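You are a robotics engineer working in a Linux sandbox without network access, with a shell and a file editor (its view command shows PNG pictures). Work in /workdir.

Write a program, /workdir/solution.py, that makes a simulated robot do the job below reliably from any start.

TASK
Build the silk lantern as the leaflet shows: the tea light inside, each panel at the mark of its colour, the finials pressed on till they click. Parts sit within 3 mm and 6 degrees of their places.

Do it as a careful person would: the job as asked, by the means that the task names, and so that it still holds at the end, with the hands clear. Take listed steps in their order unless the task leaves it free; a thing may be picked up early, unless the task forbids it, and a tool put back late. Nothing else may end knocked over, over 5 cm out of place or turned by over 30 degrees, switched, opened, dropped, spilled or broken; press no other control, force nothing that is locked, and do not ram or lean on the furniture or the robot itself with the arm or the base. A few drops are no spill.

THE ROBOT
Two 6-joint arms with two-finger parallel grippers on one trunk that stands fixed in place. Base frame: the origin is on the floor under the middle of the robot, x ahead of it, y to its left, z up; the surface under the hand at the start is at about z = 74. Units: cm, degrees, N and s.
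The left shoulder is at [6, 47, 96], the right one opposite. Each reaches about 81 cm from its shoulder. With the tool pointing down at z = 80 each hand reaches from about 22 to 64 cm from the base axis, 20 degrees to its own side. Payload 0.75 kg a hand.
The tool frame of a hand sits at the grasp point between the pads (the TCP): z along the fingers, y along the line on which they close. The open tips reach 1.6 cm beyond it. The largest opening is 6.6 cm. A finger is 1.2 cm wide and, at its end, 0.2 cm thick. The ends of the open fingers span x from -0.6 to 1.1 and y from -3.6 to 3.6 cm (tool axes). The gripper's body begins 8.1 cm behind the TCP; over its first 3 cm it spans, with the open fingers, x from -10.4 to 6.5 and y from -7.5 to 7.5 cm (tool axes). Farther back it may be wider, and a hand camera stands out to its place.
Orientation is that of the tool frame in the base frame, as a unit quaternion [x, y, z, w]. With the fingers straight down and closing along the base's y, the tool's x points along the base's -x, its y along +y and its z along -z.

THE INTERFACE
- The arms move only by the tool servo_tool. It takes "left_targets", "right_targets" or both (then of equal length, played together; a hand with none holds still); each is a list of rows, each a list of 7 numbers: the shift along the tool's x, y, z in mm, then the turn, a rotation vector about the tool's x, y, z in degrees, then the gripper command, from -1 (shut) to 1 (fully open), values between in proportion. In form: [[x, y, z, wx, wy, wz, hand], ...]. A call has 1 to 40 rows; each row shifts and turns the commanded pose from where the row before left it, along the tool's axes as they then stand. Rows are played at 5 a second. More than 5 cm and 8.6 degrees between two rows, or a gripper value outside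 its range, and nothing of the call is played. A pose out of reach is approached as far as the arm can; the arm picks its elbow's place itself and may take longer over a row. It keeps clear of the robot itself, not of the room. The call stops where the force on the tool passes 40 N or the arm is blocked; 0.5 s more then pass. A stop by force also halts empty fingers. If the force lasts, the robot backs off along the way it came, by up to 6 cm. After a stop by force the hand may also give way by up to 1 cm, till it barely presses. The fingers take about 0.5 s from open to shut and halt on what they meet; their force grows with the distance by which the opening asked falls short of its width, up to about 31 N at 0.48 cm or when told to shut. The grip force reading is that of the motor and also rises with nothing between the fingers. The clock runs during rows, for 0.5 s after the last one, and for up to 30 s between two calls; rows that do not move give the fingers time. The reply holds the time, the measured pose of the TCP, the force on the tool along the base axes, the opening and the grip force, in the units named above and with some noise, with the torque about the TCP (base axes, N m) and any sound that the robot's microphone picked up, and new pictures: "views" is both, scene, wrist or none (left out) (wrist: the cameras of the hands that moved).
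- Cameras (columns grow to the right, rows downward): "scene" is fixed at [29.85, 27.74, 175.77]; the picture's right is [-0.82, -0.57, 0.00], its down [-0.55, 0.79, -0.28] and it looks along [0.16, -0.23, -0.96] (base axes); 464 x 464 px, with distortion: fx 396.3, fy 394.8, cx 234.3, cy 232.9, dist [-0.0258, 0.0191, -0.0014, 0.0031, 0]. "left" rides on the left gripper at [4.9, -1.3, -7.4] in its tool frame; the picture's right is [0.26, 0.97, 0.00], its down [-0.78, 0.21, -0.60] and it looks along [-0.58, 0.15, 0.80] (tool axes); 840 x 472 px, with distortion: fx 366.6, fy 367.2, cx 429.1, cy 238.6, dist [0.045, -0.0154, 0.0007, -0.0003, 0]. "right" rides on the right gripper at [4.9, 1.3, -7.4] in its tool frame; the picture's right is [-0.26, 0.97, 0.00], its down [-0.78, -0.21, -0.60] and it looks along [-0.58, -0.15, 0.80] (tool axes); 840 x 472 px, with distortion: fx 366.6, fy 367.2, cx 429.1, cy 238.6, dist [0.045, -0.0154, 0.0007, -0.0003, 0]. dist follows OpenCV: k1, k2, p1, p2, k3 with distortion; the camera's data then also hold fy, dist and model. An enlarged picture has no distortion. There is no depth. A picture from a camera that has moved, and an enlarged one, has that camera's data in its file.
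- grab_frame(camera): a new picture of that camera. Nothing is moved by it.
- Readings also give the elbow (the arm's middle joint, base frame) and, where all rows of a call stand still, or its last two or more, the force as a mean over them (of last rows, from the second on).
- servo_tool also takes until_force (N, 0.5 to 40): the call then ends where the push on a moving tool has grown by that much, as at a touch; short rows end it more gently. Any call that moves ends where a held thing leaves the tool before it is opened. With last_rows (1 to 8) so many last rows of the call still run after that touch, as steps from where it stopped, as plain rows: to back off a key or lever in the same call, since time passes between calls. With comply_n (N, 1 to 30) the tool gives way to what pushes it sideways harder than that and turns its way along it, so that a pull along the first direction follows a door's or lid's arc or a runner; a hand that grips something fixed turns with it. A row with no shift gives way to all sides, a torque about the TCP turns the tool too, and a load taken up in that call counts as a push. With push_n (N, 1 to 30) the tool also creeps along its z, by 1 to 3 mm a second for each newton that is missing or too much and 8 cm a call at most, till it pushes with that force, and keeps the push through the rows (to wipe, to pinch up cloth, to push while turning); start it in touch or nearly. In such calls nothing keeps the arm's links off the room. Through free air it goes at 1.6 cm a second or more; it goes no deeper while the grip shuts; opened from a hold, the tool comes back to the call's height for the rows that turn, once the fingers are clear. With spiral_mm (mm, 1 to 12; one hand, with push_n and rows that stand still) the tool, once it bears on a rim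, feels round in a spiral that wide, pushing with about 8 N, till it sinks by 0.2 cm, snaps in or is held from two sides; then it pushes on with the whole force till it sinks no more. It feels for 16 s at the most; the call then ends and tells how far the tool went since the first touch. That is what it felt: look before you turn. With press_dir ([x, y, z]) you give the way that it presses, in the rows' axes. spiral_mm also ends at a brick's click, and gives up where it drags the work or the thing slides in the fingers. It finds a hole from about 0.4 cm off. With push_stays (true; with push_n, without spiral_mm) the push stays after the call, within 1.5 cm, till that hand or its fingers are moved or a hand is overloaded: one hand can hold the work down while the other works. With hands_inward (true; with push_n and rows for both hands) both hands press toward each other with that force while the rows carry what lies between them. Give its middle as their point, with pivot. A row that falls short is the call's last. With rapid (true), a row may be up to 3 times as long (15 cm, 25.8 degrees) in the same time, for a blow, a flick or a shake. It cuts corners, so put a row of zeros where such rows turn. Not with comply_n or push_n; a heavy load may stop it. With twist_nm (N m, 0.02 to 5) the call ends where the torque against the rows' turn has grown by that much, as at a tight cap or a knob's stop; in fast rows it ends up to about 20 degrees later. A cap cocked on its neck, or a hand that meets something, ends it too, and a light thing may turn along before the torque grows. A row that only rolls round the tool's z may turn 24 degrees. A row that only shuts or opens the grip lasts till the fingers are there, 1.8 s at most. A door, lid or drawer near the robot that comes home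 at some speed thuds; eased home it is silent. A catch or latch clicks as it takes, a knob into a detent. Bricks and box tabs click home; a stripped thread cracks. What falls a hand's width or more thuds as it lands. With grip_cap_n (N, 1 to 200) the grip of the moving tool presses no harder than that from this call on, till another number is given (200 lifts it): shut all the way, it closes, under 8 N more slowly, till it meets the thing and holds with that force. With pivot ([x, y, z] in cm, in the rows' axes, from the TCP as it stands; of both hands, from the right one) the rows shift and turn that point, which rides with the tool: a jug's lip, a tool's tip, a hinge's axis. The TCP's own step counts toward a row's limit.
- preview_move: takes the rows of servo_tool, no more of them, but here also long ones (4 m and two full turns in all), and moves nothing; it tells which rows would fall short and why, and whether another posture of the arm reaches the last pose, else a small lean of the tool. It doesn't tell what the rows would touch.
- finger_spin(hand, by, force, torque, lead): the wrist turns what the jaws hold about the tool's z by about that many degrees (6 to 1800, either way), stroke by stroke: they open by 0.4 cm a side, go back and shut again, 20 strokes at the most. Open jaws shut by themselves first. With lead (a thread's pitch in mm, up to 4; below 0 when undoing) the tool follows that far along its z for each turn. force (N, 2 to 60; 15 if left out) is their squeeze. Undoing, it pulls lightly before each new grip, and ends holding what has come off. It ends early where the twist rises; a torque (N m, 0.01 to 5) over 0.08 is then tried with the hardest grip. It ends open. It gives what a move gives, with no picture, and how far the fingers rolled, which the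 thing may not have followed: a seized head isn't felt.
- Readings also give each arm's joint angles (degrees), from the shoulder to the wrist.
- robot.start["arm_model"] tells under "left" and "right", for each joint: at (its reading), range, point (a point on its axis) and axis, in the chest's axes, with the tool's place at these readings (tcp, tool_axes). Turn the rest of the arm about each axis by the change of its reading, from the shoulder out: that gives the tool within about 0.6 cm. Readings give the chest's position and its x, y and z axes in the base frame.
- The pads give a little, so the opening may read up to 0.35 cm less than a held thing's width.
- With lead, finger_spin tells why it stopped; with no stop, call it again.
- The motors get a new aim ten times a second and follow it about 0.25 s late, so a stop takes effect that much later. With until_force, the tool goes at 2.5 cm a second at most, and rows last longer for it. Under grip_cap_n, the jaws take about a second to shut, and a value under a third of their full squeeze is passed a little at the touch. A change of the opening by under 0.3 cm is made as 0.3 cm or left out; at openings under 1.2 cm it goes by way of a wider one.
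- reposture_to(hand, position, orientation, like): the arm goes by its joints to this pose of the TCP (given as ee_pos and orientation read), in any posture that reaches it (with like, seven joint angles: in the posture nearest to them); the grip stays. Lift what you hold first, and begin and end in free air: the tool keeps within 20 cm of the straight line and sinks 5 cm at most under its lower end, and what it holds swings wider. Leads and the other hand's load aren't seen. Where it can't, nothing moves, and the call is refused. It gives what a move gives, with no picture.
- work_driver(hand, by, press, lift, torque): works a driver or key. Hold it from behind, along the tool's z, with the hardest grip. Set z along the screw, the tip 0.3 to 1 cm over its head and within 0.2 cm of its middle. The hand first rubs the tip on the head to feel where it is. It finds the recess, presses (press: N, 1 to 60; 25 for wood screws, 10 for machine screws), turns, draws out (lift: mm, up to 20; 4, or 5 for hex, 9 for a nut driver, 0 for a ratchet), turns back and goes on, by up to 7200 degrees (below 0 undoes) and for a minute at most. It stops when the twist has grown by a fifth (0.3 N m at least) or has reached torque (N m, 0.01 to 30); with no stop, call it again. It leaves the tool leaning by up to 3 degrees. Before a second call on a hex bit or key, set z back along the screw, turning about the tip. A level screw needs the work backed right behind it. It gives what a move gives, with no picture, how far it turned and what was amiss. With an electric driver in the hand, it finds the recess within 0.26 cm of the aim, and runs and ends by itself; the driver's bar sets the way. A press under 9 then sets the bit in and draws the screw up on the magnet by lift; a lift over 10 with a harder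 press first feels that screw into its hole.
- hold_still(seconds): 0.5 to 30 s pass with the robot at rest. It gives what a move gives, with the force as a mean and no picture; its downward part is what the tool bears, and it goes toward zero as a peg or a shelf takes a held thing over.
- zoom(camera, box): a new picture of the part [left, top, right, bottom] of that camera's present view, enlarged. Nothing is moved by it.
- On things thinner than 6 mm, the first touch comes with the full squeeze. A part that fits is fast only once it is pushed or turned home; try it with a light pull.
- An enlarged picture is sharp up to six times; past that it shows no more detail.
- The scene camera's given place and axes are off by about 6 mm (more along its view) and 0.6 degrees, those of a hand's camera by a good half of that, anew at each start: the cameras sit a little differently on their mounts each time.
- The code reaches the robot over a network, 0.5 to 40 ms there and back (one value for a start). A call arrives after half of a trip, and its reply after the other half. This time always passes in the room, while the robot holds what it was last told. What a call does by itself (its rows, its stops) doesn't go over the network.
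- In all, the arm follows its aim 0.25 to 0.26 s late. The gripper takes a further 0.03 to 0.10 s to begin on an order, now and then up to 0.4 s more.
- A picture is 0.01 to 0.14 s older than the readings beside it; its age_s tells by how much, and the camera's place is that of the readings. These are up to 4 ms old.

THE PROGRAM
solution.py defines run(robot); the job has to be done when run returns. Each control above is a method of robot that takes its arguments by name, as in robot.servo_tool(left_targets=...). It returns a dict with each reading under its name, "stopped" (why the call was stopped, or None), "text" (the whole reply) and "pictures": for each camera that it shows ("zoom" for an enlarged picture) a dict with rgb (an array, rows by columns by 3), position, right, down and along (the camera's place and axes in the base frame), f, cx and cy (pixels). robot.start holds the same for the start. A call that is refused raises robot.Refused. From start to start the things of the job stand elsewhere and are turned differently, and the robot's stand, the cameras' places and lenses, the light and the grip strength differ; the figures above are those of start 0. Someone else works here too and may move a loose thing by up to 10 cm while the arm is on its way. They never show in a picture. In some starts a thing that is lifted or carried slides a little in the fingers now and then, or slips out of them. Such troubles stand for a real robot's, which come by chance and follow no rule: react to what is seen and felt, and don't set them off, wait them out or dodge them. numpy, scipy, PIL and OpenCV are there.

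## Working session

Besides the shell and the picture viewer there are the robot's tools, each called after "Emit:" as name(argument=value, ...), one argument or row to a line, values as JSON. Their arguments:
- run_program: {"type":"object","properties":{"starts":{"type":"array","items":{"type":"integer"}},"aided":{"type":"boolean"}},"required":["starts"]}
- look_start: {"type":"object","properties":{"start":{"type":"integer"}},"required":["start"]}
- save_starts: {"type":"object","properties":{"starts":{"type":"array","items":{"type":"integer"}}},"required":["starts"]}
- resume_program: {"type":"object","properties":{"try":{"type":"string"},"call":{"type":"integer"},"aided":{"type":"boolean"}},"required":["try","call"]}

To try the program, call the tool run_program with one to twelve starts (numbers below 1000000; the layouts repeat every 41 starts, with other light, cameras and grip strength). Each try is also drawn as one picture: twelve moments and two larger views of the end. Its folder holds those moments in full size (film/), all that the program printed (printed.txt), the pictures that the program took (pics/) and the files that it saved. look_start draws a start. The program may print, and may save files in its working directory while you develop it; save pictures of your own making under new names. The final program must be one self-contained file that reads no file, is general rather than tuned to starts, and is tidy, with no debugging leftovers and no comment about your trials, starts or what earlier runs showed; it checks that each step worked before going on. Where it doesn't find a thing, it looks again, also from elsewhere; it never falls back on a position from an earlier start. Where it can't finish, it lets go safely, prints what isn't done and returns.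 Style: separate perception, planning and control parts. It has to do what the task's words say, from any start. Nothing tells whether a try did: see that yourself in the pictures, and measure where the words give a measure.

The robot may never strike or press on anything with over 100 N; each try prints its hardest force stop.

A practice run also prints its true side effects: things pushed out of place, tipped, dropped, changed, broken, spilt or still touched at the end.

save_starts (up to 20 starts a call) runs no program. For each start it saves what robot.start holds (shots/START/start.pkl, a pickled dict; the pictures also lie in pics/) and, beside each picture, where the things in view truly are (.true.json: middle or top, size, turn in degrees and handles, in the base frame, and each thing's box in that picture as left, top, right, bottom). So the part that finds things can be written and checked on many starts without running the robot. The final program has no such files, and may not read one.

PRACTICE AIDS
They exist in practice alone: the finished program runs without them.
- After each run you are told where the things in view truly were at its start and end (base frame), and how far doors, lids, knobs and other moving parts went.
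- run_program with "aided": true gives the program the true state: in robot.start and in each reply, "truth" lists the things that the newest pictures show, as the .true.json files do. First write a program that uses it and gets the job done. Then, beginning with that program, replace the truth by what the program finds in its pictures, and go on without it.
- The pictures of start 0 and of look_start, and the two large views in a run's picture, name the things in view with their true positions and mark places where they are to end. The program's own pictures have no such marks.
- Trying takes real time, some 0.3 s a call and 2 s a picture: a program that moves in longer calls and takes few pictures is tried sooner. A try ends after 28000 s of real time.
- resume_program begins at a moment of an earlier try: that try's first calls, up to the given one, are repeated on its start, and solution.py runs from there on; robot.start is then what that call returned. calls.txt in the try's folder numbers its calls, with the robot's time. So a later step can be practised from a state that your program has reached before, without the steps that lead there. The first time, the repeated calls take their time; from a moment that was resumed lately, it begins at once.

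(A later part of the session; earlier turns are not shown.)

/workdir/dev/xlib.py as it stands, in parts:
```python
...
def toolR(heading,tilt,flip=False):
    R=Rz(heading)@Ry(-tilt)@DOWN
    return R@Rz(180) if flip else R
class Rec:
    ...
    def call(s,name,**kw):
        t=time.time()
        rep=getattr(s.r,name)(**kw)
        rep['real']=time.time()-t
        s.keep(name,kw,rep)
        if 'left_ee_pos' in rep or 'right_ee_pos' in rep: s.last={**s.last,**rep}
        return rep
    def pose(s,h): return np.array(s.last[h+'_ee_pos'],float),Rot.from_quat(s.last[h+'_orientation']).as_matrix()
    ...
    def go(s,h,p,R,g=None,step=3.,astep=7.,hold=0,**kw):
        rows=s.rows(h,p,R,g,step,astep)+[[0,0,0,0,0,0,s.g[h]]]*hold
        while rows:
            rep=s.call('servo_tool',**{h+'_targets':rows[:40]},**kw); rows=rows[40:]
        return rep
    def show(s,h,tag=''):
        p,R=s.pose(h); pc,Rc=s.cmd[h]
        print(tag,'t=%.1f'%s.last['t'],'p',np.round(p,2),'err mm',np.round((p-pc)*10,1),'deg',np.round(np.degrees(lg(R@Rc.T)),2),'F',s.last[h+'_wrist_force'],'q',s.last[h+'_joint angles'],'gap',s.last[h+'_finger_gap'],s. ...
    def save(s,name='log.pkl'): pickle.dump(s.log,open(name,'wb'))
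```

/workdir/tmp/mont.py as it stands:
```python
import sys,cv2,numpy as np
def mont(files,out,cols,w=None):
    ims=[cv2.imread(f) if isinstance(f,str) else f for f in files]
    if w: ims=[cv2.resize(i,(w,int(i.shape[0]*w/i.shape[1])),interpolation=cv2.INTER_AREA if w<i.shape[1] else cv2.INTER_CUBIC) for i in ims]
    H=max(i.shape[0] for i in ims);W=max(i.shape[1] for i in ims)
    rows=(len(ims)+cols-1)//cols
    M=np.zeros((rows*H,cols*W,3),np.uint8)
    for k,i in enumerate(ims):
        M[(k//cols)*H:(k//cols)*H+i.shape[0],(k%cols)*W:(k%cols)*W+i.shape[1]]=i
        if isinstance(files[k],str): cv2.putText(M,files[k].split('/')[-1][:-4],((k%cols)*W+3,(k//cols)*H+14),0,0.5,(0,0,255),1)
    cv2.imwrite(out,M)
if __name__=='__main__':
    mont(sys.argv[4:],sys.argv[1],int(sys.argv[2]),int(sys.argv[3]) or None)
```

```bash
cd /workdir; cat > dev/kin.py <<'E'
import numpy as np, pickle, cv2
from scipy.spatial.transform import Rotation as Rot
def rv(w): return Rot.from_rotvec(np.asarray(w,float)).as_matrix()
def lg(R): return Rot.from_matrix(R).as_rotvec()
J=[0,1,3,4,5,6]
class Chain:
    def __init__(s,start,h):
        m=start['arm_model'][h]; c=np.array(start['chest position'])
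        s.at=np.radians(m['at'])[J]; s.pt=np.array(m['point'])[J]+[0,0,96.]; s.ax=np.array(m['axis'])[J]
        s.ax/=np.linalg.norm(s.ax,axis=1)[:,None]
        s.p0=np.array(m['tcp'])+[0,0,96.]; R=np.array(m['tool_axes']).T
        u,_,v=np.linalg.svd(R); s.R0=u@v
    def fk(s,q,jac=False):
        R=np.eye(3);t=np.zeros(3);A=[];P=[]
        for i in range(6):
            A.append(R@s.ax[i]);P.append(R@s.pt[i]+t)
            Ri=rv(s.ax[i]*(q[i]-s.at[i])); t=R@(s.pt[i]-Ri@s.pt[i])+t; R=R@Ri
        p=R@s.p0+t; Rt=R@s.R0
        if jac:
            A=np.array(A);P=np.array(P)
            return p,Rt,np.vstack([np.cross(A,p-P).T,A.T]),P
        return p,Rt
    def ik(s,p,R,q):
        q=q.copy()
        for i in range(30):
            p1,R1,Jm,_=s.fk(q,True); e=np.r_[p-p1,lg(R@R1.T)]
            q+=np.linalg.lstsq(Jm,e,rcond=None)[0]
            if np.abs(e).max()<1e-7:break
        return q
def load(f):
    return pickle.load(open(f,'rb'))
def img(p): return cv2.imdecode(p['png'],1)
E
cat > tmp/an1.py <<'E'
import sys; sys.path.insert(0,'dev')
from kin import *
np.set_printoptions(precision=2,suppress=True,linewidth=200)
L=load('runs/005_start0/log.pkl'); st=L[0][2]; h='right'; C=Chain(st,h)
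p=np.array(st[h+'_ee_pos']);R=Rot.from_quat(st[h+'_orientation']).as_matrix()
for name,kw,rep in L[1:]:
    if name!='servo_tool':continue
    for r in kw[h+'_targets']:
        p=p+R@np.array(r[:3])/10; R=R@rv(np.radians(r[3:6]))
    q=np.radians(rep[h+'_joint angles'])[J]
    pm=np.array(rep[h+'_ee_pos']);Rm=Rot.from_quat(rep[h+'_orientation']).as_matrix()
    p1,R1,_,P=C.fk(q,True); qc=C.ik(p,R,q); qm=C.ik(pm,Rm,q)
    print(np.degrees(qc),np.degrees(qm-qc),'fkerr',(p1-pm)*10,'q',np.degrees(qm-q),'elb',(P[2]-rep[h+'_elbow'])*10)
E
python3 tmp/an1.py | awk 'NR<32 || NR>76'
```

```text
[51.92 17.53 80.26  0.11 82.88 51.86] [-0.   -0.07  0.11  0.07 -0.12 -0.01] fkerr [-0.17  0.31  0.05] q [-0.08 -0.04  0.07  0.08 -0.05 -0.05] elb [-0.64 -0.11  0.15]
[51.92 17.53 80.26  0.11 82.88 51.86] [-0.01 -0.06  0.07  0.07 -0.1  -0.02] fkerr [ 0.34 -0.17 -0.05] q [ 0.01 -0.03  0.03  0.08 -0.02 -0.06] elb [-0.44 -0.27  0.15]
[51.92 17.53 80.26  0.11 82.88 51.86] [-0.01 -0.06  0.07  0.07 -0.1  -0.02] fkerr [ 0.12 -0.44 -0.05] q [ 0.01 -0.03  0.03  0.08 -0.12 -0.06] elb [-0.44 -0.27  0.15]
[47.42 30.28 61.5   0.03 88.25 47.37] [ 0.43 -0.79  0.56 -0.02 -0.25  0.2 ] fkerr [ 0.19 -0.42  0.01] q [ 0.05  0.08 -0.14  0.01  0.1  -0.03] elb [-0.16 -0.41  0.17]
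[47.42 30.28 61.5   0.03 88.25 47.37] [ 0.35 -0.58  0.15 -0.02 -0.05  0.12] fkerr [-0.12  0.25  0.06] q [-0.03  0.1  -0.15  0.01  0.2  -0.11] elb [0.38 0.29 0.37]
[47.42 30.28 61.5   0.03 88.25 47.37] [ 0.34 -0.56  0.12 -0.02 -0.04  0.11] fkerr [-0.22  0.25  0.06] q [-0.04  0.11 -0.18  0.01  0.21 -0.12] elb [-0.62  0.29  0.37]
[47.33 30.44 61.23  0.03 88.36 47.29] [ 0.43 -0.69  0.32 -0.02 -0.11  0.2 ] fkerr [-0.05  0.45 -0.39] q [-0.04  0.05 -0.15  0.01  0.25 -0.12] elb [-0.35  0.59  0.03]
[47.25 30.61 60.95  0.03 88.48 47.2 ] [ 0.4  -0.68  0.41 -0.02 -0.22  0.17] fkerr [-0.28  0.31  0.03] q [-0.05  0.03 -0.04  0.01  0.06 -0.03] elb [-0.65 -0.05  0.42]
[47.17 30.77 60.67  0.03 88.59 47.12] [ 0.43 -0.64  0.39 -0.02 -0.23  0.2 ] fkerr [ 0.01  0.01 -0.47] q [-0.    0.03 -0.14  0.01  0.16 -0.08] elb [ 0.16  0.31 -0.28]
[47.08 30.94 60.38  0.03 88.71 47.04] [ 0.4  -0.61  0.27 -0.02 -0.14  0.17] fkerr [-0.36 -0.17 -0.18] q [-0.02  0.13 -0.25  0.01  0.17  0.  ] elb [-0.21  0.36  0.27]
[47.   31.11 60.1   0.03 88.82 46.95] [ 0.36 -0.62  0.26 -0.02 -0.13  0.13] fkerr [-0.36  0.03 -0.46] q [-0.04  0.09 -0.24  0.01  0.2  -0.01] elb [-0.61  0.71 -0.44]
[46.92 31.28 59.81  0.03 88.94 46.87] [ 0.24 -0.62  0.14 -0.02 -0.01  0.01] fkerr [-0.07  0.4  -0.2 ] q [-0.04  0.07 -0.15  0.01  0.23 -0.12] elb [-0.45  0.62 -0.15]
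[47.   31.11 60.1   0.03 88.82 46.95] [ 0.14 -0.43 -0.19 -0.02  0.14  0.02] fkerr [ 0.14 -0.36 -0.3 ] q [ 0.03  0.08 -0.19  0.01  0.16 -0.03] elb [-0.19  0.38 -0.15]
[47.08 30.94 60.38  0.03 88.71 47.04] [ 0.06 -0.24 -0.51 -0.02  0.26 -0.05] fkerr [ 0.38 -0.2   0.23] q [ 0.04  0.1  -0.12  0.01  0.17 -0.02] elb [-0.09 -0.62 -0.15]
[47.17 30.77 60.67  0.03 88.59 47.12] [-0.02 -0.11 -0.69 -0.02  0.32 -0.14] fkerr [-0.41  0.24 -0.1 ] q [-0.06  0.06 -0.13  0.01  0.11 -0.02] elb [-0.35 -0.38 -0.15]
[47.25 30.61 60.95  0.03 88.48 47.2 ] [-0.07 -0.04 -0.38 -0.09  0.17 -0.18] fkerr [-0.24  0.35  0.1 ] q [-0.02 -0.03  0.07 -0.06 -0.05  0.02] elb [-0.35 -0.38 -0.15]
[47.33 30.44 61.23  0.03 88.36 47.29] [-0.15  0.16 -0.23  0.01  0.23 -0.26] fkerr [-0.03 -0.02 -0.02] q [-0.02  0.   -0.01  0.04 -0.    0.02] elb [-0.35 -0.38 -0.15]
[47.42 30.28 61.5   0.03 88.25 47.37] [-0.11  0.34 -0.14 -0.07  0.05 -0.34] fkerr [0.09 0.24 0.41] q [ 0.01  0.01  0.06 -0.04  0.01 -0.07] elb [ 0.09  0.06 -0.15]
[47.5  30.11 61.78  0.03 88.14 47.45] [-0.11  0.53 -0.42  0.01  0.22 -0.34] fkerr [ 0.1  -0.04  0.09] q [-0.01  0.04 -0.05  0.04  0.06 -0.08] elb [-0.17  0.3  -0.15]
[47.58 29.95 62.05  0.03 88.03 47.54] [-0.01  0.71 -0.67 -0.06  0.37 -0.24] fkerr [-0.34  0.18 -0.13] q [-0.03  0.06 -0.12 -0.03  0.1  -0.  ] elb [-0.4  -0.42  0.05]
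[47.67 29.79 62.32  0.03 87.92 47.62] [-0.09  0.79 -0.73 -0.06  0.35 -0.32] fkerr [-0.29  0.11 -0.25] q [-0.02 -0.03 -0.01 -0.03 -0.03  0.01] elb [-0.4  -0.42  0.05]
[47.75 29.62 62.59  0.03 87.82 47.71] [-0.06  0.95 -0.5  -0.05  0.28 -0.29] fkerr [-0.12  0.04 -0.26] q [-0.01 -0.02 -0.01 -0.02 -0.   -0.08] elb [ 0.24 -0.18 -0.05]
[47.84 29.46 62.86  0.03 87.71 47.79] [-0.1   1.15 -0.08 -0.03  0.15 -0.33] fkerr [ 0.31 -0.14  0.01] q [ 0.03  0.01 -0.02  0.01  0.06 -0.04] elb [ 0.24 -0.18 -0.05]
[47.92 29.3  63.12  0.03 87.6  47.88] [-0.11  1.21  0.01 -0.02 -0.   -0.34] fkerr [-0.07 -0.24 -0.55] q [ 0.01 -0.08  0.03  0.01 -0.1  -0.07] elb [-0.02  0.06 -0.05]
[47.84 29.46 62.86  0.03 87.71 47.79] [-0.02  1.04  0.28 -0.02 -0.1  -0.25] fkerr [0.25 0.01 0.22] q [ 0.02  0.    0.04  0.01  0.01 -0.06] elb [-0.29 -0.23  0.3 ]
[47.75 29.62 62.59  0.03 87.82 47.71] [ 0.06  0.91  0.46 -0.02 -0.15 -0.16] fkerr [ 0.15 -0.09  0.02] q [ 0.02  0.03 -0.05  0.01  0.07 -0.06] elb [-0.29 -0.23  0.3 ]
[47.67 29.79 62.32  0.03 87.92 47.62] [ 0.16  0.77  0.55 -0.03 -0.27 -0.06] fkerr [ 0.27 -0.13  0.35] q [ 0.03  0.06 -0.03 -0.    0.06 -0.04] elb [-0.29 -0.23  0.3 ]
[47.58 29.95 62.05  0.03 88.03 47.54] [ 0.26  0.45  0.94 -0.04 -0.49  0.03] fkerr [0.62 0.15 0.07] q [ 0.04 -0.1   0.19 -0.01 -0.06 -0.03] elb [-0.29 -0.23  0.3 ]
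[47.5  30.11 61.78  0.03 88.14 47.45] [ 0.2   0.35  0.46  0.02 -0.31 -0.03] fkerr [ 0.08 -0.24 -0.21] q [ 0.   -0.04  0.03  0.05 -0.07 -0.07] elb [-0.03 -0.47  0.3 ]
[47.42 30.28 61.5   0.03 88.25 47.37] [ 0.18  0.13  0.74  0.02 -0.38 -0.05] fkerr [ 0.14 -0.01 -0.09] q [-0.01 -0.09  0.14  0.05 -0.13 -0.09] elb [0.33 0.39 0.3 ]
[47.49 30.46 61.2   0.03 88.37 47.45] [ 0.13 -0.03  0.57 -0.07 -0.29 -0.1 ] fkerr [-0.03 -0.13 -0.3 ] q [ 0.02 -0.08  0.08 -0.04 -0.12 -0.05] elb [0.33 0.39 0.3 ]
[47.42 30.28 61.68  0.03 88.07 47.37] [ 0.07  0.25  0.68  0.02 -0.45 -0.16] fkerr [ 0.26 -0.3  -0.21] q [-0.01 -0.06  0.06  0.15 -0.09 -0.09] elb [-0.23  0.34 -0.05]
[47.42 30.28 61.5   0.03 88.25 47.37] [ 0.09  0.22  0.54 -0.06 -0.36 -0.13] fkerr [ 0.37 -0.07 -0.12] q [ 0.01 -0.1   0.15  0.07 -0.11 -0.06] elb [-0.23  0.34 -0.05]
[45.   35.72 52.19  0.03 92.12 44.95] [ 0.33 -0.86  0.55 -0.08 -0.25  0.21] fkerr [0.53 0.   0.32] q [ 0.02 -0.05  0.14  0.05 -0.03 -0.04] elb [ 0.16 -0.12  0.11]
[47.42 30.28 61.5   0.03 88.25 47.37] [ 0.03  2.37 -0.94 -0.1   0.19 -0.2 ] fkerr [-0.23  0.27 -0.13] q [-0.05 -0.05  0.06  0.03 -0.05 -0.03] elb [0.22 0.6  0.22]
[49.63 36.21 51.33  0.03 92.49 49.59] [ 0.12 -0.78  0.63  0.03 -0.41 -0.11] fkerr [ 0.16 -0.01  0.14] q [-0.05 -0.07  0.15  0.17 -0.12 -0.12] elb [-0.5  -0.05 -0.31]
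[47.42 30.28 61.5   0.03 88.25 47.37] [ 0.5   2.15 -1.21 -0.08  0.69  0.39] fkerr [ 0.33 -0.12 -0.18] q [ 0.02 -0.07  0.09  0.05 -0.06  0.06] elb [-0.3   0.02  0.06]
[47.42 30.43 55.52  0.03 94.09 47.37] [ 0.3   1.76  0.27  0.   -0.16  0.07] fkerr [-0.16  0.23 -0.25] q [-0.08 -0.02 -0.02  0.13  0.03 -0.06] elb [ 0.3  -0.08  0.06]
[47.42 30.28 61.5   0.03 88.25 47.37] [ 0.38  1.81 -1.48 -0.09  1.13  0.15] fkerr [ 0.1  -0.05  0.01] q [-0.   -0.01  0.02  0.04 -0.02  0.02] elb [0.14 0.43 0.43]
[50.04 25.7  69.03  0.03 85.3  49.99] [ 0.04  1.81 -1.32 -0.03  0.98 -0.07] fkerr [ 0.09 -0.14  0.13] q [-0.02  0.01  0.01  0.1  -0.02  0.02] elb [-0.4  -0.15 -0.35]
[47.42 30.28 61.5   0.03 88.25 47.37] [ 0.37 -1.25  0.68 -0.18  0.08  0.26] fkerr [-0.26  0.22  0.01] q [-0.02  0.13 -0.21 -0.05  0.24  0.03] elb [-0.73  0.08 -0.1 ]
[45.   25.29 69.69  0.03 85.05 44.95] [ 0.48  1.44 -0.65 -0.15  0.67  0.37] fkerr [ 0.3  -0.45 -0.37] q [ 0.07 -0.07  0.04 -0.02 -0.08  0.12] elb [ 0.26  0.12 -0.03]
[47.42 30.28 61.5   0.03 88.25 47.37] [-0.01 -1.24  0.85 -0.1  -0.17 -0.24] fkerr [ 0.19 -0.03  0.57] q [ 0.01  0.03  0.05  0.03 -0.02 -0.07] elb [-0.23 -0.44  0.86]
[47.42 30.83 66.32  0.03 82.88 47.37] [ 0.08 -1.05 -0.35 -0.11  0.67 -0.14] fkerr [ 0.04 -0.01  0.03] q [-0.    0.08 -0.13  0.02  0.15  0.03] elb [ 0.33 -0.22  0.33]
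[47.42 30.28 61.5   0.03 88.25 47.37] [ 0.04 -0.56  1.35 -0.08 -0.71 -0.18] fkerr [-0.13  0.1   0.45] q [-0.04  0.02  0.05  0.05 -0.06 -0.11] elb [ 0.33 -0.22  0.33]
[45.   35.72 52.19  0.03 92.12 44.95] [ 0.06 -1.36  1.05 -0.08 -0.25 -0.06] fkerr [-0.11  0.17 -0.19] q [-0.04 -0.04  0.04  0.05 -0.03 -0.  ] elb [ 0.29  0.02 -0.07]
[47.42 30.28 61.5   0.03 88.25 47.37] [-0.17  1.72 -0.44 -0.1   0.35 -0.39] fkerr [-0.35  0.11 -0.23] q [-0.05 -0.   -0.04  0.03  0.   -0.02] elb [ 0.12  0.01 -0.3 ]
[49.63 36.21 51.33  0.03 92.49 49.59] [-0.1  -1.36  1.36  0.04 -0.57 -0.33] fkerr [-0.05  0.06  0.02] q [-0.07 -0.05  0.08  0.17 -0.08 -0.05] elb [-0.14 -0.03  0.21]
[47.42 30.28 61.5   0.03 88.25 47.37] [ 0.33  1.73 -0.47 -0.09  0.36  0.22] fkerr [-0.39  0.07 -0.23] q [-0.06  0.01 -0.06  0.04  0.01 -0.01] elb [-0.32  0.34 -0.1 ]
[47.42 30.43 55.52  0.03 94.09 47.37] [ 0.2   1.29  1.09 -0.01 -0.68 -0.03] fkerr [-0.21  0.25  0.19] q [-0.09  0.02  0.    0.12  0.01 -0.06] elb [ 0.26  0.13 -0.01]
[47.42 30.28 61.5   0.03 88.25 47.37] [ 0.31  1.53 -0.94 -0.18  0.8   0.08] fkerr [ 0.05 -0.01  0.71] q [ 0.02  0.1  -0.03 -0.05  0.05  0.05] elb [ 0.26  0.13 -0.01]
[50.04 25.7  69.03  0.03 85.3  49.99] [ 0.08  1.94 -1.13 -0.11  0.75 -0.03] fkerr [ 0.27 -0.04  0.33] q [ 0.02  0.04 -0.    0.03  0.05  0.06] elb [-0.03  0.17  0.21]
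[47.42 30.28 61.5   0.03 88.25 47.37] [ 0.47 -0.78  0.2  -0.11  0.02  0.36] fkerr [-0.13 -0.07  0.31] q [-0.01  0.09 -0.1   0.02  0.07  0.03] elb [-0.52 -0.18  0.37]
[45.   25.29 69.69  0.03 85.05 44.95] [ 0.45  2.   -0.93 -0.15  0.55  0.35] fkerr [ 0.06 -0.37  0.05] q [ 0.05  0.09 -0.14 -0.02  0.1   0.1 ] elb [-0.56 -0.59 -0.35]
[47.42 30.28 61.5   0.03 88.25 47.37] [-0.14 -0.95  0.64 -0.02 -0.33 -0.37] fkerr [0.32 0.07 0.06] q [-0.02 -0.08  0.14  0.11 -0.08 -0.1 ] elb [-0.08  0.62  0.07]
[47.42 30.83 66.32  0.03 82.88 47.37] [ 0.02 -0.69 -0.91 -0.11  0.87 -0.19] fkerr [-0.43  0.2  -0.13] q [-0.06  0.04 -0.09  0.02  0.06 -0.03] elb [-0.58 -0.03 -0.28]
[47.42 30.28 61.5   0.03 88.25 47.37] [ 0.06 -0.14  0.53 -0.17 -0.55 -0.16] fkerr [ 0.46 -0.29  0.01] q [ 0.08  0.04 -0.06 -0.04  0.1   0.01] elb [-0.32 -0.27 -0.28]
```

```bash
cd /workdir; cat > tmp/an2.py <<'E'
import sys; sys.path.insert(0,'dev')
from kin import *
np.set_printoptions(precision=2,suppress=True,linewidth=200)
L=load('runs/005_start0/log.pkl'); st=L[0][2]; h='right'; C=Chain(st,h)
p=np.array(st[h+'_ee_pos']);R=Rot.from_quat(st[h+'_orientation']).as_matrix()
E=[];T=[];DQ=[];qp=None
for name,kw,rep in L[1:]:
    if name!='servo_tool':continue
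    for r in kw[h+'_targets']:
        p=p+R@np.array(r[:3])/10; R=R@rv(np.radians(r[3:6]))
    q=np.radians(rep[h+'_joint angles'])[J]
    pm=np.array(rep[h+'_ee_pos']);Rm=Rot.from_quat(rep[h+'_orientation']).as_matrix()
    p1,R1,Jm,P=C.fk(q,True); qc=C.ik(p,R,q)
    W=np.diag([1/.005]*3+[1/.001]*3)
    A=np.vstack([W@Jm,np.eye(6)/np.radians(.03)]); b=np.r_[W@np.r_[pm-p1,lg(Rm@R1.T)],np.zeros(6)]
    qm=q+np.linalg.lstsq(A,b,rcond=None)[0]
    Jm[:3]/=100
    tau=Jm.T@np.r_[rep[h+'_wrist_force'],rep[h+'_torque']]
    E.append(np.degrees(qm-qc));T.append(tau);DQ.append(np.degrees(qm-qp) if qp is not None else 0*q);qp=qm
E=np.array(E);T=np.array(T);DQ=np.array(DQ)
for i in list(range(3,32))+list(range(76,90)): print(E[i],T[i],DQ[i])
X=np.c_[E,np.ones(len(E))][3:]
K=np.linalg.lstsq(X,T[3:],rcond=None)[0]
print(K.T,(X@K-T[3:]).std(0),T.std(0))
E
python3 tmp/an2.py
```

```text
[ 0.43 -0.86  0.67 -0.02 -0.37  0.22] [-0.08  1.16  2.65  0.03  1.61  0.05] [ -4.09  11.91 -18.1   -0.11   5.02  -4.3 ]
[ 0.36 -0.67  0.31 -0.04 -0.23  0.21] [0.24 0.74 2.13 0.13 1.41 0.02] [-0.07  0.19 -0.37 -0.02  0.14 -0.01]
[ 0.35 -0.67  0.3  -0.05 -0.24  0.21] [0.22 0.65 1.94 0.14 1.31 0.03] [-0.01  0.   -0.01 -0.   -0.01 -0.  ]
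[ 0.44 -0.79  0.49 -0.05 -0.3   0.29] [0.22 0.46 1.98 0.16 1.41 0.05] [-0.    0.04 -0.09 -0.    0.04 -0.  ]
[ 0.41 -0.71  0.46 -0.04 -0.27  0.19] [ 0.36  0.57  2.47  0.2   1.78 -0.01] [-0.11  0.25 -0.31  0.    0.15 -0.18]
[ 0.44 -0.71  0.52 -0.03 -0.37  0.27] [0.58 0.78 2.48 0.3  1.69 0.03] [-0.06  0.16 -0.22  0.01  0.01 -0.01]
[ 0.4  -0.73  0.46 -0.03 -0.34  0.17] [-0.18  0.32  1.85 -0.02  1.44  0.03] [-0.12  0.15 -0.33  0.    0.15 -0.18]
[ 0.37 -0.73  0.46 -0.04 -0.33  0.15] [ 0.27  0.92  2.81  0.13  1.94 -0.01] [-0.11  0.17 -0.29 -0.    0.13 -0.1 ]
[ 0.25 -0.71  0.3  -0.04 -0.19  0.11] [0.28 0.99 2.7  0.15 1.79 0.02] [-0.2   0.19 -0.44 -0.01  0.26 -0.12]
[ 0.13 -0.52 -0.03 -0.02 -0.03  0.04] [-0.45  0.7   2.47 -0.13  1.77  0.02] [-0.04  0.02 -0.05  0.02  0.04  0.02]
[ 0.06 -0.32 -0.37 -0.02  0.11 -0.04] [-0.18 -0.44 -0.59  0.   -0.28  0.01] [ 0.01  0.03 -0.05  0.    0.03  0.  ]
[-0.01 -0.17 -0.58 -0.04  0.2  -0.12] [-0.46 -0.82 -0.95 -0.19 -0.4   0.02] [ 0.01 -0.02  0.07 -0.03 -0.03  0.  ]
[-0.08 -0.01 -0.43 -0.05  0.23 -0.2 ] [-0.44 -1.06 -1.42 -0.15 -0.59 -0.03] [ 0.01  0.    0.43 -0.01 -0.09  0.  ]
[-0.14  0.16 -0.23 -0.02  0.23 -0.28] [-0.64 -1.16 -1.99 -0.22 -1.03  0.02] [ 0.03 -0.    0.48  0.03 -0.11  0.01]
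[-0.12  0.35 -0.16 -0.05  0.07 -0.29] [-0.41 -1.6  -1.93 -0.13 -0.74 -0.01] [ 0.1   0.02  0.34 -0.02 -0.27  0.08]
[-0.09  0.5  -0.37 -0.02  0.17 -0.27] [-0.49 -1.16 -2.13 -0.17 -1.18 -0.04] [ 0.11 -0.02  0.07  0.02 -0.02  0.1 ]
[-0.02  0.65 -0.57 -0.05  0.26 -0.24] [-0.32 -1.25 -1.85 -0.1  -0.9  -0.02] [ 0.16 -0.01  0.08 -0.03 -0.01  0.11]
[-0.09  0.8  -0.74 -0.05  0.37 -0.32] [ 0.49 -0.56 -1.76  0.25 -1.2  -0.  ] [ 0.01 -0.01  0.1   0.   -0.01  0.  ]
[-0.06  0.96 -0.5  -0.04  0.28 -0.22] [-0.09 -1.18 -2.26  0.02 -1.29 -0.01] [ 0.12 -0.    0.51  0.   -0.19  0.18]
[-0.11  1.13 -0.05 -0.02  0.11 -0.3 ] [-0.02 -0.74 -2.25  0.03 -1.47 -0.04] [ 0.04  0.02  0.72  0.02 -0.28  0.01]
[-0.11  1.26 -0.06 -0.03  0.08 -0.29] [-0.09 -0.19 -2.25 -0.02 -1.75 -0.01] [ 0.08 -0.03  0.25 -0.01 -0.14  0.1 ]
[-0.02  1.05  0.27 -0.03 -0.09 -0.2 ] [-0.33  0.33 -0.13 -0.11 -0.28 -0.02] [ 0.01 -0.05  0.06  0.   -0.06  0.  ]
[ 0.06  0.88  0.51 -0.03 -0.21 -0.12] [ 0.36  0.54  0.01  0.19 -0.23 -0.01] [-0.   -0.01 -0.02 -0.   -0.01 -0.  ]
[ 0.16  0.74  0.6  -0.03 -0.32 -0.03] [ 0.3   1.46  1.67  0.15  0.65 -0.  ] [ 0.01  0.03 -0.18  0.   -0.    0.  ]
[ 0.25  0.52  0.81 -0.02 -0.37  0.05] [ 0.13  1.26  1.42  0.08  0.5  -0.01] [ 0.01 -0.06 -0.05  0.    0.05  0.  ]
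[ 0.22  0.38  0.4  -0.02 -0.26  0.03] [0.01 1.18 1.93 0.05 0.97 0.02] [-0.12  0.02 -0.68  0.01  0.22 -0.1 ]
[ 0.19  0.21  0.61 -0.02 -0.25  0.02] [0.13 1.12 1.73 0.06 0.82 0.02] [-0.11 -0.   -0.07 -0.    0.12 -0.1 ]
[ 0.12  0.02  0.48 -0.04 -0.19 -0.06] [-0.57  1.44  2.29 -0.23  1.16  0.01] [ 0.   -0.01 -0.43 -0.02  0.18  0.  ]
[ 0.02 -0.14  0.2  -0.05 -0.18 -0.14] [ 0.05  1.3   2.34  0.04  1.29 -0.02] [-0.02  0.02 -0.58 -0.01  0.13 -0.  ]
[ 0.11  0.3   0.61 -0.09 -0.37 -0.08] [ 0.23  0.67  0.85  0.08  0.27 -0.04] [ 0.04 -0.01 -0.01  0.03 -0.01  0.09]
[ 0.11  0.3   0.42 -0.11 -0.23 -0.08] [-0.24  1.15  1.76 -0.13  0.82  0.  ] [-0.   -0.01 -0.37 -0.02  0.33 -0.  ]
[ 0.34 -0.82  0.46 -0.11 -0.18  0.24] [-0.1   0.94  2.73 -0.03  2.07  0.02] [-2.19  4.33 -9.27 -0.    3.92 -2.1 ]
[ 0.05  2.41 -1.   -0.14  0.25 -0.17] [-0.21 -0.9  -3.04 -0.1  -2.18 -0.01] [ 2.13 -2.22  7.85 -0.02 -3.44  2.  ]
[ 0.17 -0.71  0.49 -0.1  -0.29 -0.  ] [ 0.16  1.04  2.87  0.05  2.2  -0.06] [ 2.34  2.82 -8.68  0.04  3.7   2.39]
[ 0.51  2.2  -1.29 -0.11  0.76  0.35] [ 0.03 -0.72 -3.01  0.04 -2.27  0.02] [-1.88 -3.03  8.39 -0.01 -3.19 -1.87]
[ 0.35  1.75  0.28 -0.11 -0.17  0.12] [ 0.49  1.36  0.53  0.2  -0.38 -0.01] [-0.16 -0.3  -4.41 -0.01  4.9  -0.22]
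[ 0.39  1.82 -1.5  -0.12  1.15  0.14] [ 0.2  -0.29 -2.63  0.09 -2.14  0.02] [ 0.04 -0.08  4.21 -0.   -4.51  0.01]
[ 0.07  1.81 -1.33 -0.1   0.99 -0.08] [ 0.28 -0.26 -2.5   0.14 -1.86 -0.  ] [ 2.3  -4.58  7.69  0.02 -3.11  2.4 ]
[ 0.35 -1.37  0.89 -0.15 -0.14  0.23] [-0.43  0.9   2.6  -0.15  1.72  0.02] [-2.34  1.39 -5.31 -0.05  1.82 -2.31]
[ 0.45  1.48 -0.71 -0.11  0.74  0.27] [ 0.09 -0.36 -2.63  0.03 -1.93  0.02] [-2.32 -2.14  6.59  0.04 -2.32 -2.38]
[-0.   -1.23  0.83 -0.12 -0.15 -0.18] [-0.42  0.69  2.36 -0.17  1.61 -0.03] [ 1.96  2.27 -6.65 -0.01  2.31  1.97]
[ 0.08 -1.12 -0.22 -0.12  0.53 -0.16] [ 0.08 -1.62 -1.21  0.02 -0.1  -0.  ] [ 0.09  0.66  3.77  0.   -4.69  0.02]
[ 0.07 -0.53  1.31 -0.13 -0.67 -0.09] [-0.09  1.73  2.45 -0.    1.13  0.02] [-0.02  0.04 -3.28 -0.01  4.17  0.07]
[[ 2.24  0.01 -0.07  0.27 -0.1  -1.64 -0.35]
 [-2.7   0.22  0.93 -2.93 -0.91  3.21  0.46]
 [-3.1  -0.85  0.83 -2.64 -2.27  3.91  0.88]
 [ 0.78  0.   -0.04  0.36 -0.07 -0.52 -0.07]
 [-1.39 -0.88  0.28 -0.63 -1.27  1.79  0.56]
 [-0.03 -0.   -0.   -0.01 -0.    0.08  0.01]] [0.26 0.55 0.88 0.11 0.49 0.02] [0.29 0.92 1.95 0.12 1.27 0.02]
```

```bash
cd /workdir; cat >> dev/xlib.py <<'E'
SH={'left':np.array([6,47,96.]),'right':np.array([6,-47,96.])}
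def ik(h,p,R):
    w=p-20*R[:,2]-SH[h]; a1=np.arctan2(w[1],w[0]); r=np.hypot(w[0],w[1]); D=np.hypot(r,w[2]); L1,L2=30.594,30.
    c=(D*D-L1*L1-L2*L2)/(2*L1*L2)
    if abs(c)>1: return None
    e=np.arccos(c); u=np.arctan2(r,w[2])-np.arctan2(L2*np.sin(e),L1+L2*np.cos(e))
    M=(rv([0,0,a1])@rv([0,u+e,0])).T@R
    a=np.degrees([a1,u-0.1974,e+0.1974,np.arctan2(M[1,2],M[0,2]),np.arccos(M[2,2]),np.arctan2(M[2,1],-M[2,0])])
    if a[1]>70 or a[4]>126 or abs(a[5])>175 or abs(a[3])>175: return None
    return a
def campose(h,p,R):
    s=1 if h=='right' else -1
    return p+R@[4.9,1.3*s,-7.4], R@np.array([[-.2556*s,.9668,0],[-.7755,-.205*s,-.597],[-.577,-.1526*s,.802]]).T
def aim(h,target,R,d,px=(429,130)):
    c,Rc=campose(h,np.zeros(3),R); v=np.array([(px[0]-429)/366.6,(px[1]-238)/366.6,1]); v/=np.linalg.norm(v)
    return np.array(target)-d*Rc@v-c
def zoom_at(r,h,target,half):
    c,Rc=campose(h,*r.pose(h)); x=Rc.T@(np.array(target)-c); u=429+366.6*x[0]/x[2]; v=238+366.6*x[1]/x[2]
    hh=max(40,half*366.6/x[2]); hh=min(hh,235); hw=hh*840/472
    u=np.clip(u,hw,840-hw); v=np.clip(v,hh,472-hh)
    return r.call('zoom',camera=h,box=[int(u-hw),int(v-hh),int(u+hw),int(v+hh)])
E
cat > tmp/exp2.py <<'E'
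def run(robot):
    r=Rec(robot)
    def view(h,target,heading,tilt,d,zs,g=1,px=(429,130)):
        R=toolR(heading,tilt); p=aim(h,target,R,d,px)
        q=ik(h,p,R); print(h,np.round(p,1),q if q is None else np.round(q))
        if q is None or p[2]<88: print('skip'); return
        r.go(h,p,R,g=g,hold=2,views='wrist'); r.show(h)
        for t,half in zs: zoom_at(r,h,t,half)
    r.go('left',[30,30,100],toolR(0,0))
    B=[47.6,-.8,75.2]; P=[53.8,-21,80]; F=[39.1,-25.1,76.8]
    view('right',B,45,0,27,[(B,11),([42.6,-5.8,86],2),([42.6,-5.8,75],2.5),(B,3)],px=(429,160))
    view('right',B,80,0,25,[(B,11),([42.6,4.2,86],2),([42.6,-5.8,75],2.5)],g=-1,px=(429,160))
    view('right',B,20,10,28,[(B,11)],g=0,px=(429,160))
    view('right',P,0,-10,22,[(P,8),([50.7,-18,84],2)],g=1,px=(429,150))
    view('right',P,60,0,22,[(P,8),([50.5,-24,84],2)],g=-.3,px=(429,150))
    view('right',[56,-32,76],0,0,22,[([60.7,-35.8,75],2),([52.6,-35.8,76],2)],g=-.5,px=(429,130))
    view('right',[56,-32,76],-60,0,22,[([60.7,-35.8,75],2),([52.6,-35.8,76],2)],g=1,px=(429,130))
    view('right',F,0,-10,24,[(F,9)],px=(429,140))
    view('right',F,90,0,24,[(F,9)],px=(429,140))
    r.go('right',[30,-30,100],toolR(0,0))
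    K=[48,25.4,79]; T=[30.7,17.6,76]
    view('left',K,0,0,24,[(K,9),([40.3,25.3,79],6)],px=(429,150))
    view('left',K,-50,0,24,[(K,9),([40.3,28,76],2.5)],px=(429,150))
    view('left',K,-90,0,24,[(K,9),([45.8,28,76],2.5)],g=-1,px=(429,150))
    view('left',T,-50,0,22,[(T,3)],px=(429,130))
    view('left',B,-45,0,27,[(B,11)],px=(429,160))
    view('left',B,-80,0,27,[(B,11)],g=-1,px=(429,160))
    r.save()
E
cat dev/xlib.py tmp/exp2.py > solution.py
```

```text
(no output)
```

Emit:
run_program(
  starts=[0],
  aided=true,
)

```text
start 0: the program ran to its end; ended at 45 s after 44 calls; force stops 0; side effects: none; picture: runs/006_start0/film.png
truly, at the start (base frame, cm): lantern base middle [47.6, -0.8, 80.3], turned -178.0 degrees; grooved post middle [50.7, -18.0, 79.5], turned -92.0 degrees; grooved post middle [57.2, -18.2, 79.5], turned -92.0 degrees; grooved post middle [50.5, -24.0, 79.5], turned -92.0 degrees; grooved post middle [57.0, -24.2, 79.5], turned -92.0 degrees; battery tea light middle [30.7, 17.6, 76.4], turned 99.0 degrees; red silk panel middle [45.8, 25.4, 79.3], turned -89.0 degrees; blue silk panel middle [56.8, 25.6, 79.3], turned -89.0 degrees; black silk panel middle [51.3, 25.5, 79.3], turned -89.0 degrees; yellow silk panel middle [40.3, 25.3, 79.3], turned -89.0 degrees; lantern top frame middle [39.1, -25.1, 76.4], turned -92.0 degrees; gold finial middle [52.0, -28.4, 75.8], turned 79.0 degrees; gold finial middle [56.6, -29.9, 75.8], turned 88.0 degrees; gold finial middle [52.6, -35.8, 75.8], turned -164.0 degrees; gold finial middle [60.7, -35.8, 74.9], turned -90.0 degrees; post board middle [45.9, -25.3, 75.2], turned -92.0 degrees
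truly, at the end (base frame, cm): lantern base middle [47.6, -0.8, 80.3], turned -178.0 degrees; grooved post middle [50.7, -18.0, 79.5], turned -92.0 degrees; grooved post middle [57.2, -18.2, 79.5], turned -92.0 degrees; grooved post middle [50.5, -24.0, 79.5], turned -92.0 degrees; grooved post middle [57.0, -24.2, 79.5], turned -92.0 degrees; red silk panel middle [45.8, 25.4, 79.3], turned -89.0 degrees; blue silk panel middle [56.8, 25.6, 79.3], turned -89.0 degrees; black silk panel middle [51.3, 25.5, 79.3], turned -89.0 degrees; yellow silk panel middle [40.3, 25.3, 79.3], turned -89.0 degrees; lantern top frame middle [39.1, -25.1, 76.4], turned -92.0 degrees; gold finial middle [52.0, -28.4, 75.8], turned 79.0 degrees; gold finial middle [56.6, -29.9, 75.8], turned 88.0 degrees; gold finial middle [52.6, -35.8, 75.8], turned -164.0 degrees; gold finial middle [60.7, -35.8, 74.9], turned -90.0 degrees; panel board middle [45.9, 25.4, 75.3], turned -89.0 degrees; post board middle [45.9, -25.3, 75.2], turned -92.0 degrees
 93.63] err mm [-1.8  1.8  4. ] deg [ 0.69 -0.36 -0.06] F [-13.3, -6.1, -3.2] q [28.3, 49.5, 0.0, 36.0, 5.3, 102.7, 29.0] gap 6.6  real 2.5
right [ 51.3 -23.5  92.8] [ 27.  33.  67.   0.  80. -33.]
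 t=15.3 p [ 51.13 -23.36  91.23] err mm [ -1.5   1.8 -15.9] deg [-0.44  2.13 -0.25] F [9.7, 6.6, 0.7] q [27.4, 35.4, 0.0, 65.8, 0.6, 80.9, -32.5] gap 2.31  real 2.5
right [ 53.5 -31.4  89.2] [18. 33. 74.  0. 73. 18.]
 t=18.2 p [ 53.27 -31.23  88.06] err mm [ -2.7   1.2 -11.8] deg [0.23 1.38 0.46] F [8.7, 3.7, 0.2] q [18.2, 34.2, 0.0, 74.1, 0.8, 73.0, 17.4] gap 1.62  real 2.4
right [ 55.3 -29.6  89.2] [19. 38. 65.  0. 77. 79.]
 t=21.1 p [ 55.26 -29.59  89.44] err mm [-0.7 -0.4  2. ] deg [ 0.81 -0.2   0.25] F [-9.5, -3.2, -1.3] q [19.2, 37.2, 0.0, 66.0, 0.8, 76.3, 78.7] gap 6.6  real 2.5
right [ 38.1 -24.1  92.1] [33. 17. 95.  6. 77. 31.]
 t=23.9 p [ 38.05 -24.27  91.36] err mm [-0.2 -1.4 -7.5] deg [-0.14  0.91 -0.33] F [5.9, 3.0, -1.1] q [32.4, 17.9, 0.0, 95.2, 5.9, 76.3, 30.8] gap 6.6  real 2.5
right [ 38.1 -28.8  91.7] [ 30.   8. 108.   0.  64. -60.]
 t=27.6 p [ 38.13 -28.63  91.02] err mm [-0.   1.4 -6.8] deg [0.   1.13 0.  ] F [5.1, 3.7, -1.8] q [29.5, 9.1, 0.0, 108.0, 0.5, 63.8, -60.8] gap 6.6  real 3.0
left [43.8 24.3 93.7] [-31.  19.  88.   0.  73. -31.]
 t=32.9 p [43.48 24.56 93.79] err mm [-3.   2.7  1.3] deg [-0.34  0.23  0.  ] F [-7.2, 3.8, -1.5] q [30.7, 18.2, 0.0, 89.0, 0.5, 72.8, 30.5] gap 6.6  real 2.6
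left [44.4 27.9 93.7] [-26.  17.  91.   0.  72.  24.]
 t=35.7 p [44.46 27.77 92.92] err mm [ 0.3 -1.5 -7.4] deg [-0.04  1.28  0.31] F [6.3, -3.3, 1.2] q [26.3, 18.2, 0.0, 90.8, 0.6, 72.2, -23.6] gap 6.6  real 2.7
left [46.9 29.6 93.7] [-23.  20.  87.   0.  73.  67.]
 t=38.0 p [46.68 29.42 93.79] err mm [-2.1 -2.   1.3] deg [-0.57  0.08  0.08] F [-7.8, 3.1, -1.7] q [23.1, 19.3, 0.0, 87.3, 0.6, 73.3, -67.0] gap 0.0  real 2.2
left [28.6 19.1 89.2] [-51.   8. 113.   0.  59.  -1.]
 t=40.6 p [28.6  18.98 88.68] err mm [-0.3 -0.9 -5.6] deg [ 0.59  0.73 -0.16] F [4.0, -4.8, 0.0] q [51.0, 9.6, 0.0, 112.4, 0.3, 58.9, 0.5] gap 6.53  real 2.3
left [42.3  2.3 92.3] [-51.  54.  30.   0.  97.  -6.]
 t=43.3 p [42.24  2.36 92.42] err mm [-0.2  0.5  0.9] deg [-0.32  0.13 -0.28] F [-9.5, 11.9, -3.7] q [50.8, 53.2, 0.0, 30.6, 0.3, 96.0, 5.5] gap 6.53  real 2.4
left [45.   4.8 92.3] [-47.  53.  31.   0.  96.  33.]
 t=45.3 p [44.87  4.78 92.01] err mm [-1.4 -0.4 -3.2] deg [-0.04  0.48  0.3 ] F [6.3, -7.6, 2.4] q [47.2, 53.6, 0.0, 30.7, 0.3, 96.1, -32.5] gap 0.0  real 2.2
```

```bash
cd /workdir; cut -c1-150 runs/006_start0/printed.txt | head -12; ls runs/006_start0/pics/*.png | xargs -n1 basename | tr '\n' ' '; P=runs/006_start0/pics; python3 tmp/mont.py tmp/a.png 2 0 $(ls $P/*.png | sed -n 4,11p)
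```

```text
right [42.3 -3.9 92.3] [50. 48. 41.  0. 91.  5.]
 t=4.5 p [42.23 -3.9  92.96] err mm [-0.3  0.1  6.3] deg [ 0.49 -0.29 -0.33] F [-8.6, -10.4, -2.8] q [50.0, 47.4, 0.0, 40.8, 0.0, 91.3, 5.2] gap 6.6  
right [45.4 -5.7 90.5] [ 46.  51.  38.   0.  91. -34.]
 t=6.8 p [45.19 -5.57 91.14] err mm [-1.7  0.9  6.2] deg [ 0.07 -0.09 -0.3 ] F [-7.9, -7.4, -0.9] q [46.6, 50.8, 0.0, 37.8, 0.0, 91.3, -33.1] gap 0.0 
right [38.2 -2.4 91.9] [56. 36. 64. -6. 72. 38.]
 t=9.7 p [38.12 -2.64 90.33] err mm [ -0.5  -2.  -15.3] deg [-1.49  1.12 -0.11] F [7.6, 9.9, -0.5] q [56.2, 38.1, 0.0, 63.3, -6.1, 72.6, 37.7] gap 3.3
right [ 52.6 -20.1  93.2] [ 28.  50.  35.   5. 104.  29.]
 t=12.3 p [ 52.44 -19.91  93.63] err mm [-1.8  1.8  4. ] deg [ 0.69 -0.36 -0.06] F [-13.3, -6.1, -3.2] q [28.3, 49.5, 0.0, 36.0, 5.3, 102.7, 29.0] gap
right [ 51.3 -23.5  92.8] [ 27.  33.  67.   0.  80. -33.]
 t=15.3 p [ 51.13 -23.36  91.23] err mm [ -1.5   1.8 -15.9] deg [-0.44  2.13 -0.25] F [9.7, 6.6, 0.7] q [27.4, 35.4, 0.0, 65.8, 0.6, 80.9, -32.5] gap 
right [ 53.5 -31.4  89.2] [18. 33. 74.  0. 73. 18.]
 t=18.2 p [ 53.27 -31.23  88.06] err mm [ -2.7   1.2 -11.8] deg [0.23 1.38 0.46] F [8.7, 3.7, 0.2] q [18.2, 34.2, 0.0, 74.1, 0.8, 73.0, 17.4] gap 1.62
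000_left.png 000_right.png 000_scene.png 002_right.png 003_zoom.png 004_zoom.png 005_zoom.png 006_zoom.png 007_right.png 009_zoom.png 010_zoom.png 011_zoom.png 012_right.png 013_zoom.png 014_right.png 016_zoom.png 017_zoom.png 018_right.png 019_zoom.png 020_zoom.png 021_right.png 023_zoom.png 024_zoom.png 025_right.png 026_zoom.png 027_zoom.png 028_right.png 030_zoom.png 031_right.png 032_zoom.png 035_left.png 036_zoom.png 037_zoom.png 038_left.png 039_zoom.png 040_zoom.png 041_left.png 043_zoom.png 044_zoom.png 045_left.png 046_zoom.png 047_left.png 049_zoom.png 050_left.png 051_zoom.png 
```

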